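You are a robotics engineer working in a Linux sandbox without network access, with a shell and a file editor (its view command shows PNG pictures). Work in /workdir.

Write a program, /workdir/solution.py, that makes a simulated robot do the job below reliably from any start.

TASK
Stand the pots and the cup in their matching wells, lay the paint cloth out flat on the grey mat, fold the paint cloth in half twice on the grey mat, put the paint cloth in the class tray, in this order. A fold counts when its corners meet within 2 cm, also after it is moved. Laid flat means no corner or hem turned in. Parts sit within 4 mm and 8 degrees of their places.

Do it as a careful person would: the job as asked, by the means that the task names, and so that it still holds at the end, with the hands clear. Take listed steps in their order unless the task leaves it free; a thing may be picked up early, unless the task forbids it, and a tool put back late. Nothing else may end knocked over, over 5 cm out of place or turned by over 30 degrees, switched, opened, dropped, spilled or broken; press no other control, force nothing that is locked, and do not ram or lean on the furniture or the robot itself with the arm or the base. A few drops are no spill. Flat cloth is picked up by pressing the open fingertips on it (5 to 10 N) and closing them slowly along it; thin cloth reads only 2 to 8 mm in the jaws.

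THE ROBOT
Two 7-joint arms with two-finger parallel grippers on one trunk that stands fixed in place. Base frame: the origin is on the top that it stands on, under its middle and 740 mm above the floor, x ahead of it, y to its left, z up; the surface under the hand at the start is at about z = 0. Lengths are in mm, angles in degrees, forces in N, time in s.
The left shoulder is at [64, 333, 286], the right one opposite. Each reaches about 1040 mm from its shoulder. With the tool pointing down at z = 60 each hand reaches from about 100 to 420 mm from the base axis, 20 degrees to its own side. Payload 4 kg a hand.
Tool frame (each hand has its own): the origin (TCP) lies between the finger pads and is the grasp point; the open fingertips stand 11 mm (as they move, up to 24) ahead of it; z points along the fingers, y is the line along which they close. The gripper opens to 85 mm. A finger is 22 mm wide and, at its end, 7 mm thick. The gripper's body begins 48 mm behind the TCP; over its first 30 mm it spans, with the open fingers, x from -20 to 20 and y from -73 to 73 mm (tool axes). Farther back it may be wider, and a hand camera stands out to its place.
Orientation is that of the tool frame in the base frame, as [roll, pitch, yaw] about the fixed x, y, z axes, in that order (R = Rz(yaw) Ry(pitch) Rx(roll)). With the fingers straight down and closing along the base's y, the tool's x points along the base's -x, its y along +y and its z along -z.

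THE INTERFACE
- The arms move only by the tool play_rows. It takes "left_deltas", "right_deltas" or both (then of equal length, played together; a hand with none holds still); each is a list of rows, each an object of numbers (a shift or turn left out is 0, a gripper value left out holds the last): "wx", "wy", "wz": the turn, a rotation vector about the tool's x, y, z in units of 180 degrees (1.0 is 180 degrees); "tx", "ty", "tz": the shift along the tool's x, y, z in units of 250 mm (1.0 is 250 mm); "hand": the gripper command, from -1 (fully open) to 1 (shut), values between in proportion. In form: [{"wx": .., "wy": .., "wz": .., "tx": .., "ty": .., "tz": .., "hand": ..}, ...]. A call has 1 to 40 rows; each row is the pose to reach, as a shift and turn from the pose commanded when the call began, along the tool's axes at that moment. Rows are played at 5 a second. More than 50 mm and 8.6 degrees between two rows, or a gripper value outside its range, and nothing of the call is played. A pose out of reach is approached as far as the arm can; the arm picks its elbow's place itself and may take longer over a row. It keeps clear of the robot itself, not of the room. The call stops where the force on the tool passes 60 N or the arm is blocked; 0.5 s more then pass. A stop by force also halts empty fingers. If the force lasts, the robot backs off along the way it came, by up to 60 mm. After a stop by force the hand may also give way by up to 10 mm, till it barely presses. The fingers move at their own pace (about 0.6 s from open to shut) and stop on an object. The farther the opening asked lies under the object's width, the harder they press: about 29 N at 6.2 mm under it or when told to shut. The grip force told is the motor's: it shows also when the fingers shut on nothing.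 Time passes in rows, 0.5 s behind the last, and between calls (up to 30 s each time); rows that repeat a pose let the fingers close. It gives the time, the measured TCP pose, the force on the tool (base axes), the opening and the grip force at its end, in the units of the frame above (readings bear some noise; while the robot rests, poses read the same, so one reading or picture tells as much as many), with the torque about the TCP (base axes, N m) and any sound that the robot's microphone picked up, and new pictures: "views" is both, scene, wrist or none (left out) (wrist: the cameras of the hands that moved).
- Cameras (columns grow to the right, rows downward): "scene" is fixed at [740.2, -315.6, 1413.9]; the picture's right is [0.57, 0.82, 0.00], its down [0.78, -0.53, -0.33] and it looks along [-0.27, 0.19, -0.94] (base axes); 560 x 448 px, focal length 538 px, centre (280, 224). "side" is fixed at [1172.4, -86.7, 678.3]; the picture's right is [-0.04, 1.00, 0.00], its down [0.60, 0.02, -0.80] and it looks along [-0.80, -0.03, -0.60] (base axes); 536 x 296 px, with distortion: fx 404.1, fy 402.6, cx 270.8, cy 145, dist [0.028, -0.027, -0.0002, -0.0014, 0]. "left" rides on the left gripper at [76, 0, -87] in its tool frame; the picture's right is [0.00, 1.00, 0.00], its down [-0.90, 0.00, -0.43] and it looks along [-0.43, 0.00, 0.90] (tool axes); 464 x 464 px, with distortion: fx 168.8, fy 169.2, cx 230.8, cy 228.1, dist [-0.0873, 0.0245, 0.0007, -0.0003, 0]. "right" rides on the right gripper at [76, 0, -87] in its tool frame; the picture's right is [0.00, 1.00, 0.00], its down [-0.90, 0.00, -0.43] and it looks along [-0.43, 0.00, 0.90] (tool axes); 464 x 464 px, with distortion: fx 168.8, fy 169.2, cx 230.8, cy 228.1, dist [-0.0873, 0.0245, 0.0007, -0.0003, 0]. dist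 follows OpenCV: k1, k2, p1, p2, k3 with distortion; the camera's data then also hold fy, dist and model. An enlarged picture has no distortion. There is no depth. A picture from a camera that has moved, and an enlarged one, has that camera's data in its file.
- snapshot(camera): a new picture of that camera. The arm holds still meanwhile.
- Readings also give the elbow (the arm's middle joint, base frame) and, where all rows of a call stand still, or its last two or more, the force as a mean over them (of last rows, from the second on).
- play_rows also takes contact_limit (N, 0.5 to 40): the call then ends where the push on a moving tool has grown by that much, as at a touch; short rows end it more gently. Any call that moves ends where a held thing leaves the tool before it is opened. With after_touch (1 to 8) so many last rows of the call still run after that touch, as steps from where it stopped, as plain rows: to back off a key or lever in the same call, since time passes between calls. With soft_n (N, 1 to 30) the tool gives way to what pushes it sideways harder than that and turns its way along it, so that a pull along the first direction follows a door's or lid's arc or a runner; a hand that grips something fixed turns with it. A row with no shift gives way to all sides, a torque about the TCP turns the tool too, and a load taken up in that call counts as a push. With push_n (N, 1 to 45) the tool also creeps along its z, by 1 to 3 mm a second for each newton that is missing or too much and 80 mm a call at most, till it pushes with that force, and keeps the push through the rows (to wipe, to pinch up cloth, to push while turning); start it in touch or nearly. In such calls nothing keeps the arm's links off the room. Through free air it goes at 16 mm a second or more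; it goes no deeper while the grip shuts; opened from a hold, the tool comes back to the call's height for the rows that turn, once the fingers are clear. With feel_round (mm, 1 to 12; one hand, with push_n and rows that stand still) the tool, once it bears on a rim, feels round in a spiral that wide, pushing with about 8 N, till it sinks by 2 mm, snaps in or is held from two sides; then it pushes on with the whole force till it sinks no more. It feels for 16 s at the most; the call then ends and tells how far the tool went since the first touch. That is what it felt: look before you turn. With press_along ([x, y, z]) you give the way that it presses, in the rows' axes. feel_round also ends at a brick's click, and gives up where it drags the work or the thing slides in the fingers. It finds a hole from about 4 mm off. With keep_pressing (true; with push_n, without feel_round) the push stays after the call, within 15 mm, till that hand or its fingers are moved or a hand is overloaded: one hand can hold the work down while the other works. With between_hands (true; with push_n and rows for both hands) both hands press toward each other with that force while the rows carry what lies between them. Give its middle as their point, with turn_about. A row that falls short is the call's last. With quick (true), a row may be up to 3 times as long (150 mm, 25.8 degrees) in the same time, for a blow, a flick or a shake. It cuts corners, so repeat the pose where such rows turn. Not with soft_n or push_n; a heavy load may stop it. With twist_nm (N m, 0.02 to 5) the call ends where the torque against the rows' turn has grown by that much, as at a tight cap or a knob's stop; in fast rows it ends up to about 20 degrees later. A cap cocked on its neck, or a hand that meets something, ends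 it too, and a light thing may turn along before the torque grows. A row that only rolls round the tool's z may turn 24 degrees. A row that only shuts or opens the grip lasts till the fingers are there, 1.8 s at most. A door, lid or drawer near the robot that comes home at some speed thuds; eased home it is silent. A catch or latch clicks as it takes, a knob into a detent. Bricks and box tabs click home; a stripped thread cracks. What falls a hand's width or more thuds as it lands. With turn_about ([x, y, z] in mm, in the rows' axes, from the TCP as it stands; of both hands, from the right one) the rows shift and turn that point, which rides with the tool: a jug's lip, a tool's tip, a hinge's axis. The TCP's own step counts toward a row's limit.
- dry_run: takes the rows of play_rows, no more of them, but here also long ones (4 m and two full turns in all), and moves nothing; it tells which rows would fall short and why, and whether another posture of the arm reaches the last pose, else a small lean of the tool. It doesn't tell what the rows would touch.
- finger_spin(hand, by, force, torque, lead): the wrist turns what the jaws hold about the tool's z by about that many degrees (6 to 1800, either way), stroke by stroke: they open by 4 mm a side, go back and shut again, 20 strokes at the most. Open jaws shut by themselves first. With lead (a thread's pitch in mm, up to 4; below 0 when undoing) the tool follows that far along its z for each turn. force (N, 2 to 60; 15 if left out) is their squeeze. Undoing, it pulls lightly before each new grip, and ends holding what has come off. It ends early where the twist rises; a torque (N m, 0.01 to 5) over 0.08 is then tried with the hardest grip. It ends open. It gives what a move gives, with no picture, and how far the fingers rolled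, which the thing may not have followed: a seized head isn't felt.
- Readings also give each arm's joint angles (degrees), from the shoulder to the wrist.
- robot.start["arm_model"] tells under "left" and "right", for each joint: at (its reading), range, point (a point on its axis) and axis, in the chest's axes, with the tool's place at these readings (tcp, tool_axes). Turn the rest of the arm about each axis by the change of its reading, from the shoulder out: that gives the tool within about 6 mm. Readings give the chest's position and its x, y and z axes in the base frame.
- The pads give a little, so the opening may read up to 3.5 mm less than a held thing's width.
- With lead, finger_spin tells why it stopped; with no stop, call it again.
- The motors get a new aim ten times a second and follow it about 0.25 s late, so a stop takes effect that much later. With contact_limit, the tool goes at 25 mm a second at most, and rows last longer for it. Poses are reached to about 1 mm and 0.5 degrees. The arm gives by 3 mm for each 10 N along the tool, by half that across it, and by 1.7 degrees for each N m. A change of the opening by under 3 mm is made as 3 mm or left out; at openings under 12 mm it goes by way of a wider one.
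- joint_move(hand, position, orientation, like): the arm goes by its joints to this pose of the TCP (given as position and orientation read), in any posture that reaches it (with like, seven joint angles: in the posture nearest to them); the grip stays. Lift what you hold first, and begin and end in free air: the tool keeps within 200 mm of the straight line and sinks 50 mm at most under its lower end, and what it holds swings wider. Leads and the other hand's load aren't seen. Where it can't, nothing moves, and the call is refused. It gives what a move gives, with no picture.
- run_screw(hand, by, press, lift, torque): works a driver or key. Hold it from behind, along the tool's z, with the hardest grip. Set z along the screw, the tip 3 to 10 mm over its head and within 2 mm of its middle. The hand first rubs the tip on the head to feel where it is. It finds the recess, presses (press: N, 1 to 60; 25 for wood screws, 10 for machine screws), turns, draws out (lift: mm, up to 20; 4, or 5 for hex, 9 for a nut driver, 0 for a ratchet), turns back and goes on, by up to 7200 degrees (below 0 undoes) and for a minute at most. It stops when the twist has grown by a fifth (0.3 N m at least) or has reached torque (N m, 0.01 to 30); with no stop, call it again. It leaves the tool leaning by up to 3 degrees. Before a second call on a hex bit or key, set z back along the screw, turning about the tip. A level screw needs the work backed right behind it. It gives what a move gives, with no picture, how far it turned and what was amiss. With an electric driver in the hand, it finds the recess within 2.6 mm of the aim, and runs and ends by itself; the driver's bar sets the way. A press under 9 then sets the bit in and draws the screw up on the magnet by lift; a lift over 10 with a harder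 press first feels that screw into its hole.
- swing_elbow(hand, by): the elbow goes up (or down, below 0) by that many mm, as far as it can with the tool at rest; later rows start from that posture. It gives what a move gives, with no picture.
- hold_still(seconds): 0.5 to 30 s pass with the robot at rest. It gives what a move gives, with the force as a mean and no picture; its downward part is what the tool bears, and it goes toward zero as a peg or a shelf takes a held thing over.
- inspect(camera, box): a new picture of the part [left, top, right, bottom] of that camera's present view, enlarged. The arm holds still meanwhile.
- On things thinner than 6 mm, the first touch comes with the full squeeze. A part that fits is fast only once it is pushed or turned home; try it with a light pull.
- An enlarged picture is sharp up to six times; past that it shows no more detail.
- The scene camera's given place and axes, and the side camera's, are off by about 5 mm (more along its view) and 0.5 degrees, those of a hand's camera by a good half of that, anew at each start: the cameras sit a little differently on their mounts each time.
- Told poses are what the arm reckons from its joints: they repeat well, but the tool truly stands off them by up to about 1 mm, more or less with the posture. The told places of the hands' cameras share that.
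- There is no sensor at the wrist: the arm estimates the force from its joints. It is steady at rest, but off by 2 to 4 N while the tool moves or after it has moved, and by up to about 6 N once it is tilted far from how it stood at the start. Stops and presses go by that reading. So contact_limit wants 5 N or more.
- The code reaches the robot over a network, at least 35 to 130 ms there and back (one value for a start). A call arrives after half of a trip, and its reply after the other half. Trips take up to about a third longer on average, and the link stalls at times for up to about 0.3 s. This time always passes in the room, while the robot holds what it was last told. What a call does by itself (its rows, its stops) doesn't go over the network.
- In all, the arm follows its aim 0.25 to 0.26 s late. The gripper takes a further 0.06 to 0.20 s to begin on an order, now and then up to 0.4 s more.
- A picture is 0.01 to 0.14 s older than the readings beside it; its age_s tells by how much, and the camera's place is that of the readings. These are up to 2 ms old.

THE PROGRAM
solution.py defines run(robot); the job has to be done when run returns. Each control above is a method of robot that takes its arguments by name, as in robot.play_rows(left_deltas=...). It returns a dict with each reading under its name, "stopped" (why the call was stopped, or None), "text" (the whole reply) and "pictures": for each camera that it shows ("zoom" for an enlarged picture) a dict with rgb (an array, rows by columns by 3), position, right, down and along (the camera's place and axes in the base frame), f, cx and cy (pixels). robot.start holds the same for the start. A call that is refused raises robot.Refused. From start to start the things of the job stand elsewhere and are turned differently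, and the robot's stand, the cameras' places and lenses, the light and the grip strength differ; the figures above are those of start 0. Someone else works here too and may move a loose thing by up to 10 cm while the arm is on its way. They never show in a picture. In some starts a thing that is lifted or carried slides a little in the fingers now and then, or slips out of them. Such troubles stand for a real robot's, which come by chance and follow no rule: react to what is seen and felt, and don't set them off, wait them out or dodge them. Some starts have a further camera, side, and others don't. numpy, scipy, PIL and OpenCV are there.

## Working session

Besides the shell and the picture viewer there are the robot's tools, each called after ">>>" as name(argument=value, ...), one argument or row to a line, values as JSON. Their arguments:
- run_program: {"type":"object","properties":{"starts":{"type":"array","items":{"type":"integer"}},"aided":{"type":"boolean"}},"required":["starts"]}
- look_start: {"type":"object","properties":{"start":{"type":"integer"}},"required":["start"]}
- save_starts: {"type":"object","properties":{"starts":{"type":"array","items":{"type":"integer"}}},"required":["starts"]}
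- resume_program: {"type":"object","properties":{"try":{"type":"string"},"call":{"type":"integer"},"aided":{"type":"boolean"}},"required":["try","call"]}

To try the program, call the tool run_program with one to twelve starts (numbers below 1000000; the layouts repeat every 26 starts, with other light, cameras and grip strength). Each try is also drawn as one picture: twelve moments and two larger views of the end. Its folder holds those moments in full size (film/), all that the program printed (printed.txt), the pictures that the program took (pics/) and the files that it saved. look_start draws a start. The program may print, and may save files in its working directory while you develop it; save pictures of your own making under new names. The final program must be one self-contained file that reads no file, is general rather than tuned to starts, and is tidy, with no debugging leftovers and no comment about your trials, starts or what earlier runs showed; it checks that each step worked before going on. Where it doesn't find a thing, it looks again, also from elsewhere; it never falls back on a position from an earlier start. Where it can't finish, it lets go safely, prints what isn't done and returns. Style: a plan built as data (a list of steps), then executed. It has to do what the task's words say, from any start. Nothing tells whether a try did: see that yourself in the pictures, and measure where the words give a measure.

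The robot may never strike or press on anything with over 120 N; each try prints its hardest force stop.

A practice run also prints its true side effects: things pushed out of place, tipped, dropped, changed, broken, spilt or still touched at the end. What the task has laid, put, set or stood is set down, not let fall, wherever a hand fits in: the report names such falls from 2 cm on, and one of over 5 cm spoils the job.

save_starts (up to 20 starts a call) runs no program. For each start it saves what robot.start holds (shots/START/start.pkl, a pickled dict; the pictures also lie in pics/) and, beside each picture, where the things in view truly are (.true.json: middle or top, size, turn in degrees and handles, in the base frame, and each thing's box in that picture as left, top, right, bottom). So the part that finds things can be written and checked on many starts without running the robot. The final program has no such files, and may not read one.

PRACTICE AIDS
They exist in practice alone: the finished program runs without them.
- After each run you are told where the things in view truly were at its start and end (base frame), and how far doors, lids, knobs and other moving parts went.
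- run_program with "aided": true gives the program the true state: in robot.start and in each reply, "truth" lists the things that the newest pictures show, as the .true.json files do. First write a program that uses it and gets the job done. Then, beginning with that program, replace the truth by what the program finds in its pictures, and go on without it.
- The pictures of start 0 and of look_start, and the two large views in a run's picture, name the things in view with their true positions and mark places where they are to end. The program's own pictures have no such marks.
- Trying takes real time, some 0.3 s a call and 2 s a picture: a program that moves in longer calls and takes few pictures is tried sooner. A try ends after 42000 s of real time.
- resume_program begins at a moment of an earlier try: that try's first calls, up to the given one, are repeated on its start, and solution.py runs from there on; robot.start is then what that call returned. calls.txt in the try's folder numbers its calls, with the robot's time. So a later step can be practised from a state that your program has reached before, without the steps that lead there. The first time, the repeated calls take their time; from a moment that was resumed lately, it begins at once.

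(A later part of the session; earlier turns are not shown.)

View /workdir/v/a.png

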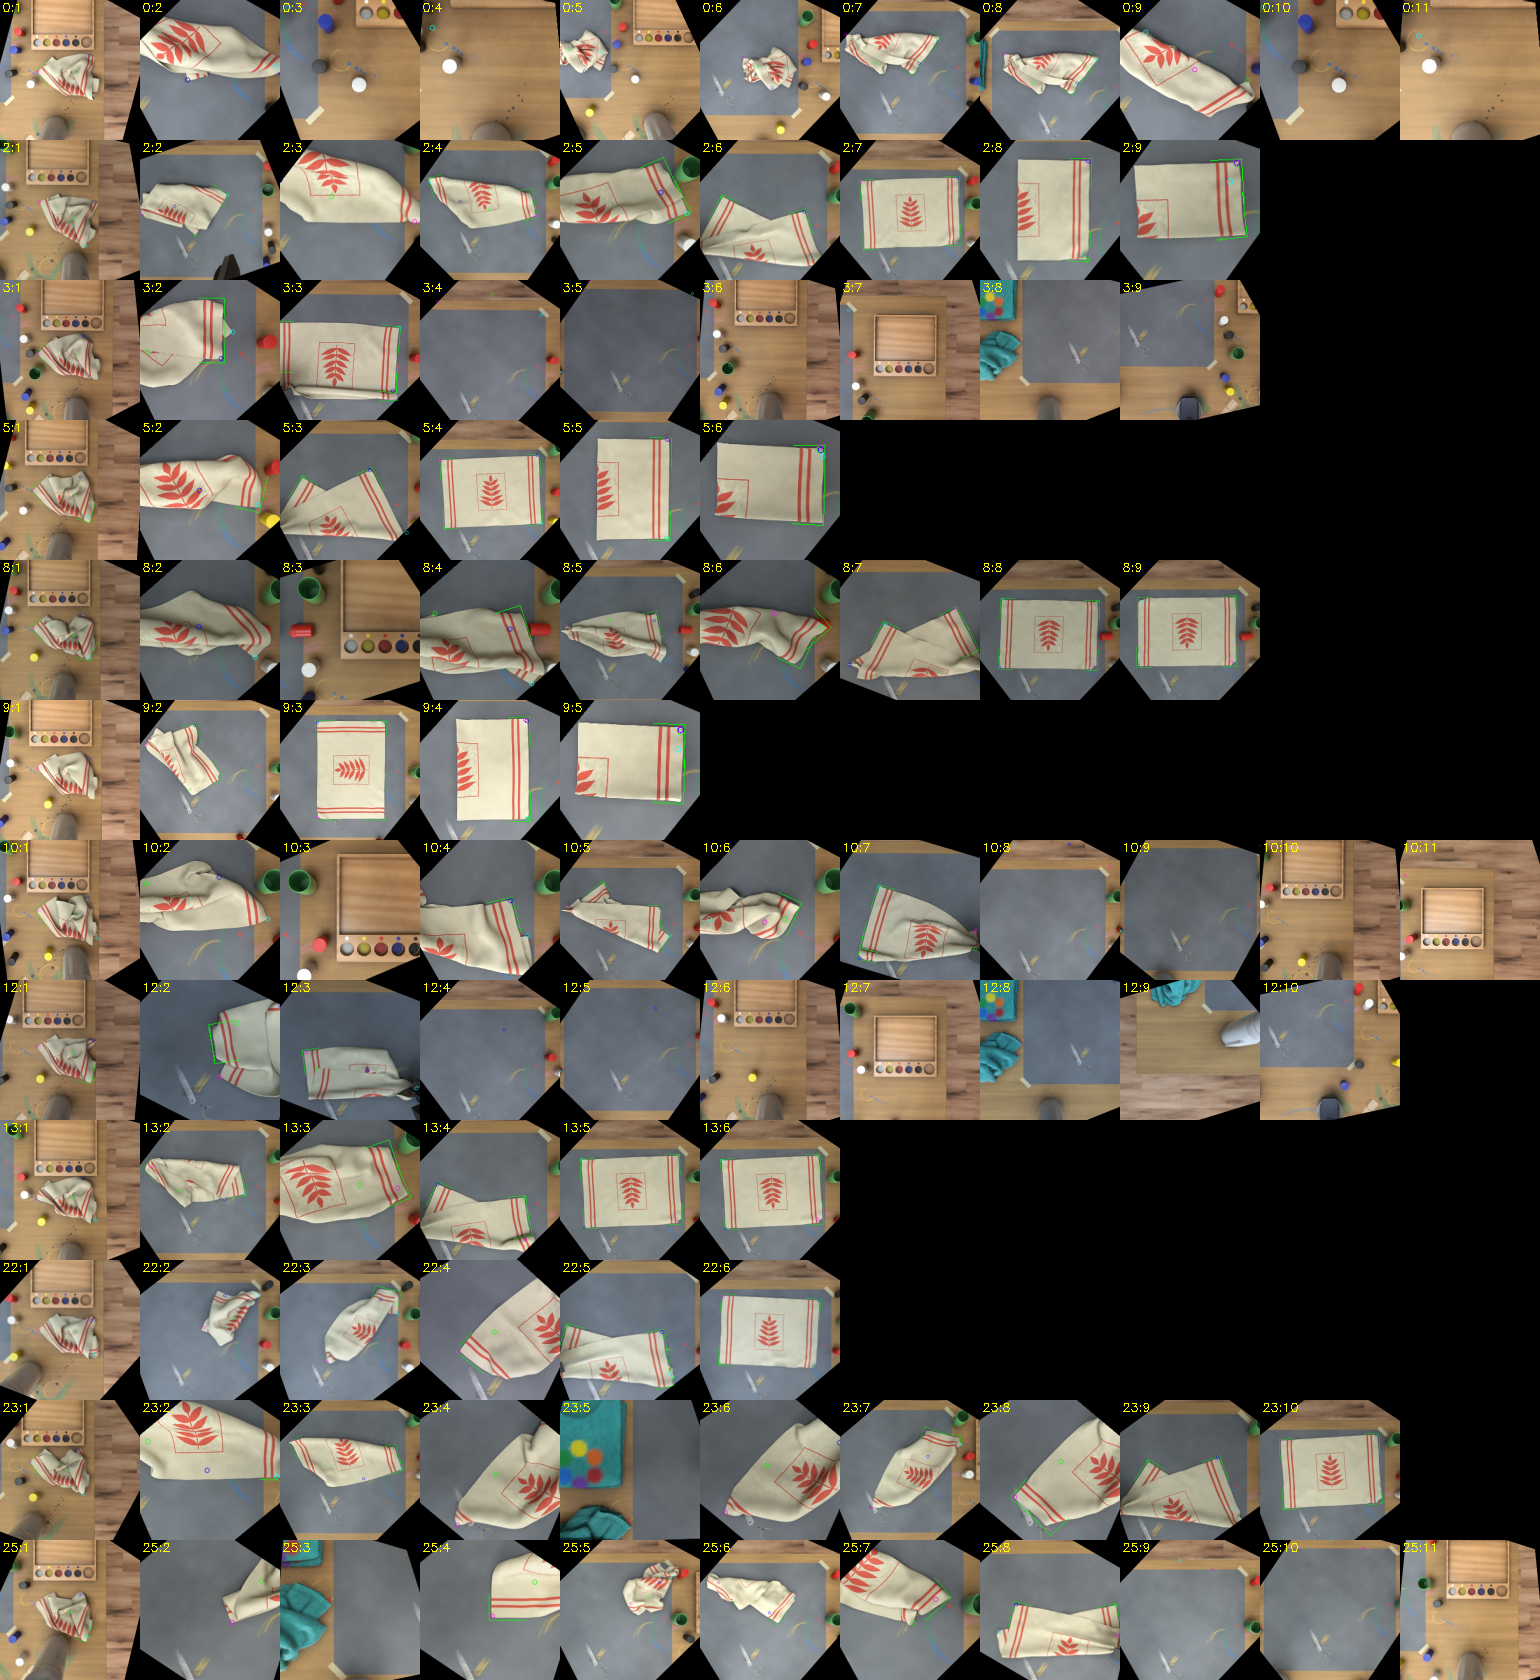

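```bash
cd /workdir; ls; wc -l src/*; cat build.sh sh.sh
```

```text
build.sh
cd.py
cl.sh
corners.py
dev.py
ex.sh
fake.py
lg.py
looks.py
mont.py
pics
pin.py
runs
sh.sh
shots
sights.py
solution.py
src
start0
sum.sh
t1.py
t10.py
t11.py
t12.py
t13.py
t14.py
t2.py
t3.py
t4.py
t5.py
t6.py
t7.py
t8.py
t9.py
tile.py
v
   263 src/a_motion.py
   121 src/b_camera.py
   239 src/c_rigid.py
   436 src/d_pots.py
    18 src/e1.py
    46 src/e10.py
   135 src/e11.py
    19 src/e12.py
    14 src/e2.py
    15 src/e3.py
     8 src/e4.py
   102 src/e5.py
    68 src/e6.py
   105 src/e7.py
    79 src/e8.py
   130 src/e9.py
   176 src/f_sight.py
   251 src/g_hands.py
   301 src/g_work.py
   167 src/old_c_rigid.txt
   293 src/old_d_pots.txt
   151 src/old_f_hands.txt
   189 src/old_f_hands2.txt
    61 src/x_base.py
    42 src/x_dev.py
  3429 total
#!/bin/sh
cd /workdir/src && cat a_motion.py b_camera.py c_rigid.py d_pots.py $(ls f_*.py g_*.py 2>/dev/null) x_dev.py $1.py > ../solution.py && cd .. && python3 -c "import solution"
#!/bin/sh
# short log: sh.sh RUN START [pattern]
grep -E "${3:-^(V|MAT|SIGHT|PINCH|SPAN|PEEK (edge|over)|MISHAP|FLAT|FOLD|MISM|.*Trouble|.*Error|   sides|  plan)}" runs/$1_start$2/log.txt | sed 's/Corner(xy=array(\([^)]*\)), course=np.float64(\([-0-9]*\)[^)]*)[^)]*)/K/; s/np.float64//g; s/, /,/g; s/array([^)]*)//g' | cut -c1-${W:-190}
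```

```bash
cd /workdir; cat src/g_work.py; cat src/e12*.py; cat src/x_dev.py
```

```text
HEM_INSET, RIDGE_INSET, PLEAT = 15.0, 44.0, 22.0
OUTWARD = {"left": np.array([0.0, 1.0]), "right": np.array([0.0, -1.0])}
AHEAD = np.array([1.0, 0.0])
Span = collections.namedtuple("Span", "bias length hang")
SPANS = {"diagonal": Span(22.0, 392.0, 205.0), "long": Span(0.0, LONG - 2 * HEM_INSET, SHORT - RIDGE_INSET - PLEAT),
         "short": Span(90.0, SHORT - 2 * HEM_INSET, LONG - RIDGE_INSET - PLEAT)}
KITE_HANG = 425.0


def corner_pinch(corner, hem="long"):
    """A pinch at a corner that makes a pleat along one of its hems and keeps off its very tip."""
    if hem == "long":
        return Pinch(corner.place(HEM_INSET, RIDGE_INSET), corner.course + 90)
    return Pinch(corner.place(RIDGE_INSET, HEM_INSET), corner.course)


class ClothWork:
    """Lays the cloth flat, folds it twice and puts it in the tray."""

    def __init__(self, rig, pots):
        self.rig, self.pots, self.hands = rig, pots, ClothHands(rig)
        self.mat = None
        self.place = None
        self.grips = {}

    def find_mat(self):
        rough = find_mat(self.rig.view("scene"))
        centre = rough.centre if rough else np.array([400.0, 100.0])
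        for hand, shift in (("right", (140, -40)), ("right", (200, -150)), ("left", (140, 40))):
            pose = camera_over(hand, centre + shift, 400)
            self.hands.go(self.hands.approach({hand: pose}), gap=FULL_GAP, rest=1, views="wrist")
            self.mat = find_mat(self.rig.view(hand))
            log("MAT", self.mat)  #D
            if self.mat and self.mat.edge:
                return
        raise Trouble("the grey mat and the table's edge weren't found")

    @property
    def middle(self):
        """The y on the mat at which both hands work best."""
        return float(np.clip(0, self.mat.centre[1] - 45, self.mat.centre[1] + 45))

    def sight(self, hand, place, radius, height=1.0):
        sight = ClothSight(self.hands.look(hand, place, radius), place, radius + 40, height)
        report(self, sight, hand)  #D
        return sight

    def find_cloth(self):
        """A sight of the whole cloth: where it was left, or else anywhere on the table."""
        places = [self.place, self.mat.centre, (280, -330), (480, -330), (300, 330), (230, 0)]
        for place in (np.array(place, float) for place in places if place is not None):
            sight = self.sight("right" if place[1] < 300 else "left", place, 290)
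            if sight.centre is not None and (sight.cut_off or norm(sight.centre - place) > 120):
                sight = self.sight("right" if sight.centre[1] < 300 else "left", sight.centre, 290)
            if sight.centre is not None:
                self.place = sight.centre
                return sight
        raise Trouble("the cloth wasn't found")

    def take(self, plan, corners):
        """Pinches as planned and notes how each corner sits in its hand."""
        self.hands.pinch(plan)
        for hand, corner in corners.items():
            self.grips[hand] = corner._replace(course=corner.course - plan.poses[hand].yaw)

    def in_hand(self, hand):
        """The corner that a hand holds, as it is turned now."""
        grip = self.grips[hand]
        return grip._replace(xy=self.hands.tip(hand)[:2], course=grip.course + self.rig.pose(hand).yaw)

    def trail_moves(self, hand, corner, pinches, start, slant=0.0):
        """Moves that lift the cloth by one corner and trail it over the mat toward the hand's own side."""
        side = OUTWARD[hand][1]
        for veer, aside, pull, lap in itertools.product((0, 25), (0, 50), (0, 110, 220, 330), (-360, 0, 360)):
            way = along(side * (90 - veer))
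            end = np.array([440 + 1.5 * veer, self.middle + side * (130 + aside)])
            turn = wrap(heading(-way) + slant - corner.side * 30 - corner.course) + lap
            trail = drape(end, way, KITE_HANG, 120)
            over = start[:2] + pull * unit(trail[0][:2] - start[:2])
            path = [(at(start, start[2] + 40), 0), (at(start[:2] + (over - start[:2]) / 3, max(start[2] + 40, 220)), 0),
                    (at(over, KITE_HANG + 45), turn / 3), (trail[0] + 25 * UP, turn)]
            if abs(turn) < 270:
                cost = 0.2 * veer + 0.2 * aside + 0.03 * pull + 0.08 * abs(turn)
                yield Move(cost, pinches, {hand: path + [(point, turn) for point in trail]}, (corner, way))

    def trail(self, plan):
        self.hands.carry(plan, 0, 1, speed=100)
        self.hands.carry(plan, 1, 5, rest=3)
        self.hands.carry(plan, 5, speed=150)
        (hand,) = plan.ways
        self.place = self.hands.tip(hand)[:2] - 140 * plan.move.note[1]

    def hang_by_corner(self, sight):
        """Takes an open corner, so that the one across from it comes to lie open. Without one, shakes one out."""
        corners = sight.corners[:3]
        moves = [move._replace(cost=move.cost + 200 * (1 - corner.sure) + extra)
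                 for corner in corners for hem, extra in (("long", 0), ("short", 40)) for hand in HANDS
                 for pinch in [corner_pinch(corner, hem)]
                 for move in self.trail_moves(hand, corner, {hand: pinch}, at(pinch.xy, 0))]
        try:
            plan = self.hands.plan(moves)
        except NoWay:
            self.shake_out(sight)
            raise Mishap("no corner of the cloth lay open")
        self.take(plan, {hand: plan.move.note[0] for hand in plan.poses})
        self.trail(plan)

    def shake_out(self, sight):
        """Trails the cloth over the mat by whatever sticks out farthest."""
        inside = sight.grid.place(np.argwhere(ndimage.binary_erosion(sight.patch, iterations=18)))
        inside = inside if len(inside) else sight.centre[None]
        moves = []
        for turn, across, hand in itertools.product(range(0, 360, 60), (0, 90), HANDS):
            xy = inside[np.argmax(inside @ along(turn))]
            corner = Corner(xy, turn + 180.0, 0, 0.0, 0.0)
            moves += [move._replace(cost=move.cost + 300 - norm(xy - sight.centre))
                      for move in self.trail_moves(hand, corner, {hand: Pinch(xy, turn + across)}, at(xy, 0))]
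        plan = self.hands.plan(moves)
        self.take(plan, {hand: plan.move.note[0] for hand in plan.poses})
        self.trail(plan)

    def take_diagonal(self):
        """With the free hand, takes the corner that trails."""
        (holder,) = self.hands.held
        hand = other(holder)
        for slant in (40, -40, None):
            held = self.hands.tip(holder)[:2]
            tail = held + 2 * (self.place - held)
            sight = self.sight(hand, tail - 30 * unit(tail - held), 170)
            reach = np.linalg.norm(sight.grid.place(np.argwhere(sight.patch)) - held, axis=1).max(initial=0)
            for corner in sight.corners:
                if norm(corner.xy - held) > max(reach - 45, 170):
                    return self.spread({hand: corner}, "diagonal")
            if slant is not None:
                moves = self.trail_moves(holder, self.in_hand(holder), {}, self.hands.tip(holder), slant)
                self.trail(self.hands.plan(moves))
        raise Mishap("no corner came to lie open")

    def take_peak(self):
        """One hand lets go of the diagonal and takes the corner at the other end of the kept corner's long hem."""
        holder = max(HANDS, key=lambda hand: along(self.in_hand(hand).course) @ AHEAD)
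        hand, held = other(holder), self.in_hand(holder)
        self.hands.release([hand])
        sight = self.sight(hand, np.array([held.xy[0] + 130, self.middle + OUTWARD[hand][1] * 40]), 230)
        corners = [corner for corner in sight.corners if corner.xy[0] > held.xy[0] + 90]
        if not corners:
            raise Mishap("no third corner came to lie open")
        corner = max(corners, key=lambda corner: corner.sure + 0.15 * (corner.side != held.side))
        line = heading(held.xy - corner.xy)
        is_long = abs(wrap(corner.course - line)) < abs(wrap(corner.course + 90 * corner.side - line))
        self.spread({hand: corner}, "long" if is_long else "short")

    def spread(self, corners, kind):
        """Pinches these corners, holds the cloth taut between both hands and lays it down."""
        span = SPANS[kind]
        pinches = {hand: corner_pinch(corner, "short" if kind == "short" else "long") for hand, corner in corners.items()}
        grips = {hand: corners.get(hand) or self.in_hand(hand) for hand in HANDS}
        starts = {hand: at(pinches[hand].xy, 0) if hand in pinches else self.hands.tip(hand) for hand in HANDS}
        courses = {hand: heading(-OUTWARD[hand]) - grips[hand].side * span.bias for hand in HANDS}
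        if kind == "diagonal":
            way, end, lowest = -AHEAD, np.array([self.mat.centre[0] - 60, self.middle]), 8
        else:
            bodies = [along(courses[hand] + 90 * grips[hand].side * (kind == "long")) @ AHEAD for hand in HANDS]
            way, end, lowest = AHEAD, np.array([self.mat.edge + (V["over"] if max(bodies) < 0 else 40), self.middle]), 12
        points = drape(end, way, span.hang, lowest)
        near = min(norm(starts["left"] - starts["right"]) - 10, span.length - 25)
        moves = []
        for laps in itertools.product((0, -360, 360), repeat=2):
            turns = {hand: wrap(courses[hand] - grips[hand].course) + lap for hand, lap in zip(HANDS, laps)}
            paths = {}
            for hand, start in starts.items():
                high = points[0] + at(OUTWARD[hand] * near / 2, 70)
                paths[hand] = [(at(start, max(start[2], 35)), 0), (at((start + high) / 2, high[2] - 60), turns[hand] / 2),
                               (high, turns[hand])]
                paths[hand] += [(point + at(OUTWARD[hand] * span.length / 2, 0), turns[hand]) for point in points]
            if max(map(abs, turns.values())) < 200:
                moves.append(Move(0.2 * sum(map(abs, turns.values())), pinches, paths, kind))
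        plan = self.hands.plan(moves)
        self.take(plan, corners)
        self.hands.carry(plan, 0, 1, speed=100)
        self.hands.carry(plan, 1, 3, speed=170, rest=1)
        length = self.hands.stretch(span.length + 35) - 8
        log("SPAN", kind, round(length + 8)); peek(self, "hang")  #D
        ways = follow({hand: self.rig.pose(hand) for hand in HANDS},
                      {hand: [(point + at(OUTWARD[hand] * length / 2, 0), 0) for point in points] for hand in HANDS})
        if not ways:
            raise Mishap("the hands found no way to lay the cloth down")
        self.hands.go({hand: way[:1] for hand, way in ways.items()}, speed=120, rest=2)
        self.hands.go({hand: way[1:] for hand, way in ways.items()}, speed=130)
        self.place = end - way * span.hang / 2
        if kind != "diagonal":
            self.draw_back(end, length, span)

    def draw_back(self, end, width, span):
        """Lets the held hem fall over the table's edge, where it hangs itself smooth, and draws the cloth back."""
        peek(self, "edge")  #D
        self.hands.release(HANDS, AHEAD, 60)
        peek(self, "over")  #D
        depth, tail = span.hang + RIDGE_INSET + PLEAT, end[0] - span.hang + 8
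        shift = self.mat.far - 28 - depth - tail
        places = {hand: np.array([tail + 35, end[1]]) + OUTWARD[hand] * (width / 2 - 45) for hand in HANDS}
        self.hands.slide(places, shift * AHEAD)
        self.place = np.array([tail + shift + depth / 2, end[1]])

    def let_go(self):
        """Sets down whatever the hands still hold."""
        held = [hand for hand in HANDS if hand in self.hands.held and self.rig.gap(hand) > 0.35]
        if held:
            tips = {hand: self.hands.tip(hand) for hand in held}
            middle = np.mean(list(tips.values()), axis=0)
            goal = np.clip(middle[:2], (330, self.middle - 130), (self.mat.far - 130, self.middle + 130))
            stages = [at(goal, middle[2]), at(goal + unit(goal - self.place) * min(middle[2], 110), 15)]
            ways = follow({hand: self.rig.pose(hand) for hand in held},
                          {hand: [(stage + at(tip - middle, 0), 0) for stage in stages] for hand, tip in tips.items()})
            self.rig.move(ways or {hand: self.rig.pose(hand).but(z=60) for hand in held}, speed=150)
        low = [hand for hand in HANDS if hand in held or self.hands.tip(hand)[2] < 60]
        self.hands.held.clear()
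        if low:
            self.hands.release(low)

    def lay_flat(self):
        """Works the cloth till it is seen to lie flat on the mat; returns its corners."""
        for _ in range(V["rounds"]):
            sight = self.find_cloth()
            quad = sight.flat_corners()
            if quad is not None and (np.abs(quad - self.mat.centre) < MAT_SIZE / 2).all():
                return quad
            try:
                if not self.take_hem(sight):
                    self.hang_by_corner(sight)
                    self.take_diagonal()
                    self.take_peak()
            except Mishap as mishap:
                log("MISHAP", mishap)  #D
                self.let_go()
        raise Trouble("the cloth wouldn't lie flat")

    def take_hem(self, sight):
        """Spreads the cloth by a hem that lies open from end to end, if there is one."""
        hems = [hem for hem in sight.hems() if min(hem[0].sure, hem[1].sure) > 0.65]
        for first, second, length in sorted(hems, key=lambda hem: 0.1 * (hem[2] == SHORT) - hem[0].sure - hem[1].sure
                                            - (hem[0].xy + hem[1].xy)[0] / 4000):
            ends = sorted((first, second), key=lambda corner: -corner.xy[1])
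            try:
                self.spread(dict(zip(HANDS, ends)), "long" if length == LONG else "short")
                return True
            except NoWay:
                continue
        return False

    def fold(self, ends, insets, across, width, goals, gap, press):
        """Pinches the cloth at both ends of a line, lifts it so that it hangs doubled, and lays it down.

        A goal is the way in which it is laid and the middle of where it comes to lie."""
        line = unit(ends[1] - ends[0])
        pinches = [Pinch(ends[0] + insets[0] * line, across, gap, press), Pinch(ends[1] - insets[1] * line, across, gap, press)]
        middle, hang = (ends[0] + ends[1]) / 2, width / 2 - PLEAT
        moves = []
        for (cost, course, centre), order, facing in itertools.product(goals, (HANDS, HANDS[::-1]), (0, 180)):
            turn, way = wrap(course + facing - across), along(course)
            points = drape(centre + way * (width / 4 - PLEAT), way, hang)
            paths = {}
            for hand, pinch in zip(order, pinches):
                offset = pinch.xy - middle
                turned = [at(norm(offset) * along(heading(offset) + share * turn), 0) for share in (0.5, 1)]
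                paths[hand] = [(at(pinch.xy, 30), 0), (at(pinch.xy, hang + 25), 0),
                               (at((middle + points[0][:2]) / 2, hang + 25) + turned[0], turn / 2)]
                paths[hand] += [(point + turned[1], turn) for point in points]
            if abs(turn) < 120:
                moves.append(Move(cost + 0.2 * abs(turn), dict(zip(order, pinches)), paths, (way, centre)))
        plan = self.hands.plan(moves)
        self.hands.pinch(plan)
        self.hands.carry(plan, 0, 1, speed=80)
        self.hands.carry(plan, 1, 4, speed=130, rest=3)
        peek(self, "foldhang")  #D
        self.hands.carry(plan, 4, speed=100)
        peek(self, "foldlaid")  #D
        self.place = plan.move.note[1]
        return plan

    def fold_once(self, quad):
        x = min(self.mat.far - 165, 470)
        goals = [(0.1 * abs(aside), course, np.array([x, self.middle + aside])) for course in (90, -90) for aside in (0, -50)]
        plan = self.fold([(quad[0] + quad[1]) / 2, (quad[2] + quad[3]) / 2], (14, 14),
                         heading(quad[1] + quad[2] - quad[0] - quad[3]), LONG, goals, V["gap1"], V["press1"])
        self.hands.release(HANDS, plan.move.note[0])
        sight = self.sight("right", self.place, 200, 2)
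        quad = sight.outline()
        quad = min((np.roll(quad, k, axis=0) for k in range(4)), key=lambda q: -(q[0] + q[1]) @ plan.move.note[0])
        sides = np.linalg.norm(quad - np.roll(quad, -1, axis=0), axis=1)
        log("FOLD1 sides", sides.round(1))  #D
        return quad

    def fold_twice(self, quad):
        y = quad[:, 1].mean()
        goals = [(0, 180, np.array([x, y])) for x in (420, 460)]
        plan = self.fold([(quad[0] + quad[1]) / 2, (quad[2] + quad[3]) / 2], V["insets2"],
                         heading(quad[1] + quad[2] - quad[0] - quad[3]), SHORT, goals, V["gap2"], V["press2"])
        return plan
import os, re
def run(robot):
    g = Rig(robot); log(os.getcwd())
    S = int(re.search(r'start(\d+)', os.getcwd())[1])
    V.update(over=(12, 30)[S % 2], gap2=(50, 44)[S // 2 % 2], press2=(3.2, 4.5)[S % 2], gap1=(52, 46)[S // 4 % 2])
    log('V', V, thing(robot.start, 'grey mat')[0]['top'])
    try:
        P = PotWork(g); P.find_wells(); W = ClothWork(g, P)
        W.find_mat(); W.place = P.cloth[:, :2].mean(0)
        quad = W.lay_flat(); C = g.C[:, :2]
        log('FLAT', g.now['t'], g.open, np.round([norm(C[i] - C[(i + 1) % 4]) for i in range(4)]))
        quad = W.fold_once(quad); C = g.C[:, :2]
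        log('MISMATCH1', round(norm(C[0] - C[1])), round(norm(C[2] - C[3])))
        plan = W.fold_twice(quad)
        W.hands.release(HANDS, wide=44)
        sight = W.sight('right', W.place, 140, 3); C = g.C[:, :2]
        log('MISMATCH2', round(max(norm(p - q) for p in C for q in C)), sight.outline().round())
    except Exception as e:
        import traceback; log(traceback.format_exc())
import time
T0 = time.time()
def log(*a):
    with open('log.txt', 'a') as f: print(*a, file=f)
def thing(r, name):
    return [t for t in (r.get('truth') or []) if t['name'].startswith(name)]
def true_xy(g, v):
    t = thing(g.now, v.paint + ' ')
    return t[0]['centre'] if t else ''
def trace(g, hands, tag=''):
    L = g.now; g.n = getattr(g, 'n', 0) + 1
    log(f"     .{tag} t={L['t']} R{time.time()-T0:.0f}", *[f"{h[0]}:{L[h+'_position']} F{[round(v) for v in L[h+'_ft_force']]} g{L[h+'_finger_gap']} q{[round(v) for v in L[h+'_joint angles']]}".replace(', ',',') for h in hands], ' '.join(L.get('pictures') or {}))
    for l in L['text'].split('\n'):
        if not l.startswith(('t:', 'left_', 'right_', 'chest', 'left joints', 'right joints')): log('       !', l[:220])
def truth(g, r=None, quiet=False):
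    t = thing(r or g.now, 'paint cloth')
    if not t:
        t = thing(g.call('snapshot', camera='scene'), 'paint cloth')
    if t:
        t = t[0]; g.open = t.get('lies_open')
        if not quiet: log('  TRUE cloth', {k: v for k, v in t.items() if k not in ('name', 'box', 'corners')})
        return np.array(t['own_corners']), np.array(t['centre'])
V = dict(over=12, rounds=4, gap1=52, press1=2.3, gap2=50, press2=3.5, insets2=(16, 14))
def short_truth(g, r=None):
    t = thing(r or g.now, 'paint cloth')
    if t: g.C = np.array(t[0]['own_corners']); g.open = t[0].get('lies_open')
    return (str(np.array(t[0]['own_corners']).round().astype(int).tolist()).replace(' ', ''), t[0].get('lies_open')) if t else None
def overtime():
    if time.time() - T0 > V.get('cap', 3000): raise Trouble('time')
def peek(W, tag):
    if V.get('peek', True):
        r = W.rig.call('snapshot', camera='scene'); log('PEEK', tag, r.get('t'), short_truth(W.rig, r))
    overtime()
def report(W, sight, hand):
    g = W.rig; g.k = getattr(g, 'k', 0) + 1; T = short_truth(g); C = g.C[:, :2] if T else np.zeros((4, 2))
    log('SIGHT', g.k, hand, g.now['t'], T, [(int(np.argmin(np.linalg.norm(C - k.xy, axis=1))), round(float(np.min(np.linalg.norm(C - k.xy, axis=1)))), k.side, round(k.score, 2), round(k.tip, 1)) for k in sight.corners])
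    G = sight.grid; im = np.ascontiguousarray(sight.picture.astype(np.uint8)); px = lambda p: tuple(int(round(x)) for x in G.cell(p)[::-1])
    for k in sight.corners:
        cv2.line(im, px(k.place(-5, -5)), px(k.place(55, -5)), (0, 255, 0), 1); cv2.line(im, px(k.place(-5, -5)), px(k.place(-5, 80)), (0, 255, 0), 1)
    for k, p in enumerate(C): cv2.circle(im, px(p), 4, [(0, 255, 0), (0, 255, 255), (0, 0, 255), (255, 0, 255)][k], 1)
    cv2.imwrite('sight%02d.png' % g.k, im[::-1, ::-1, ::-1])
    overtime()
```

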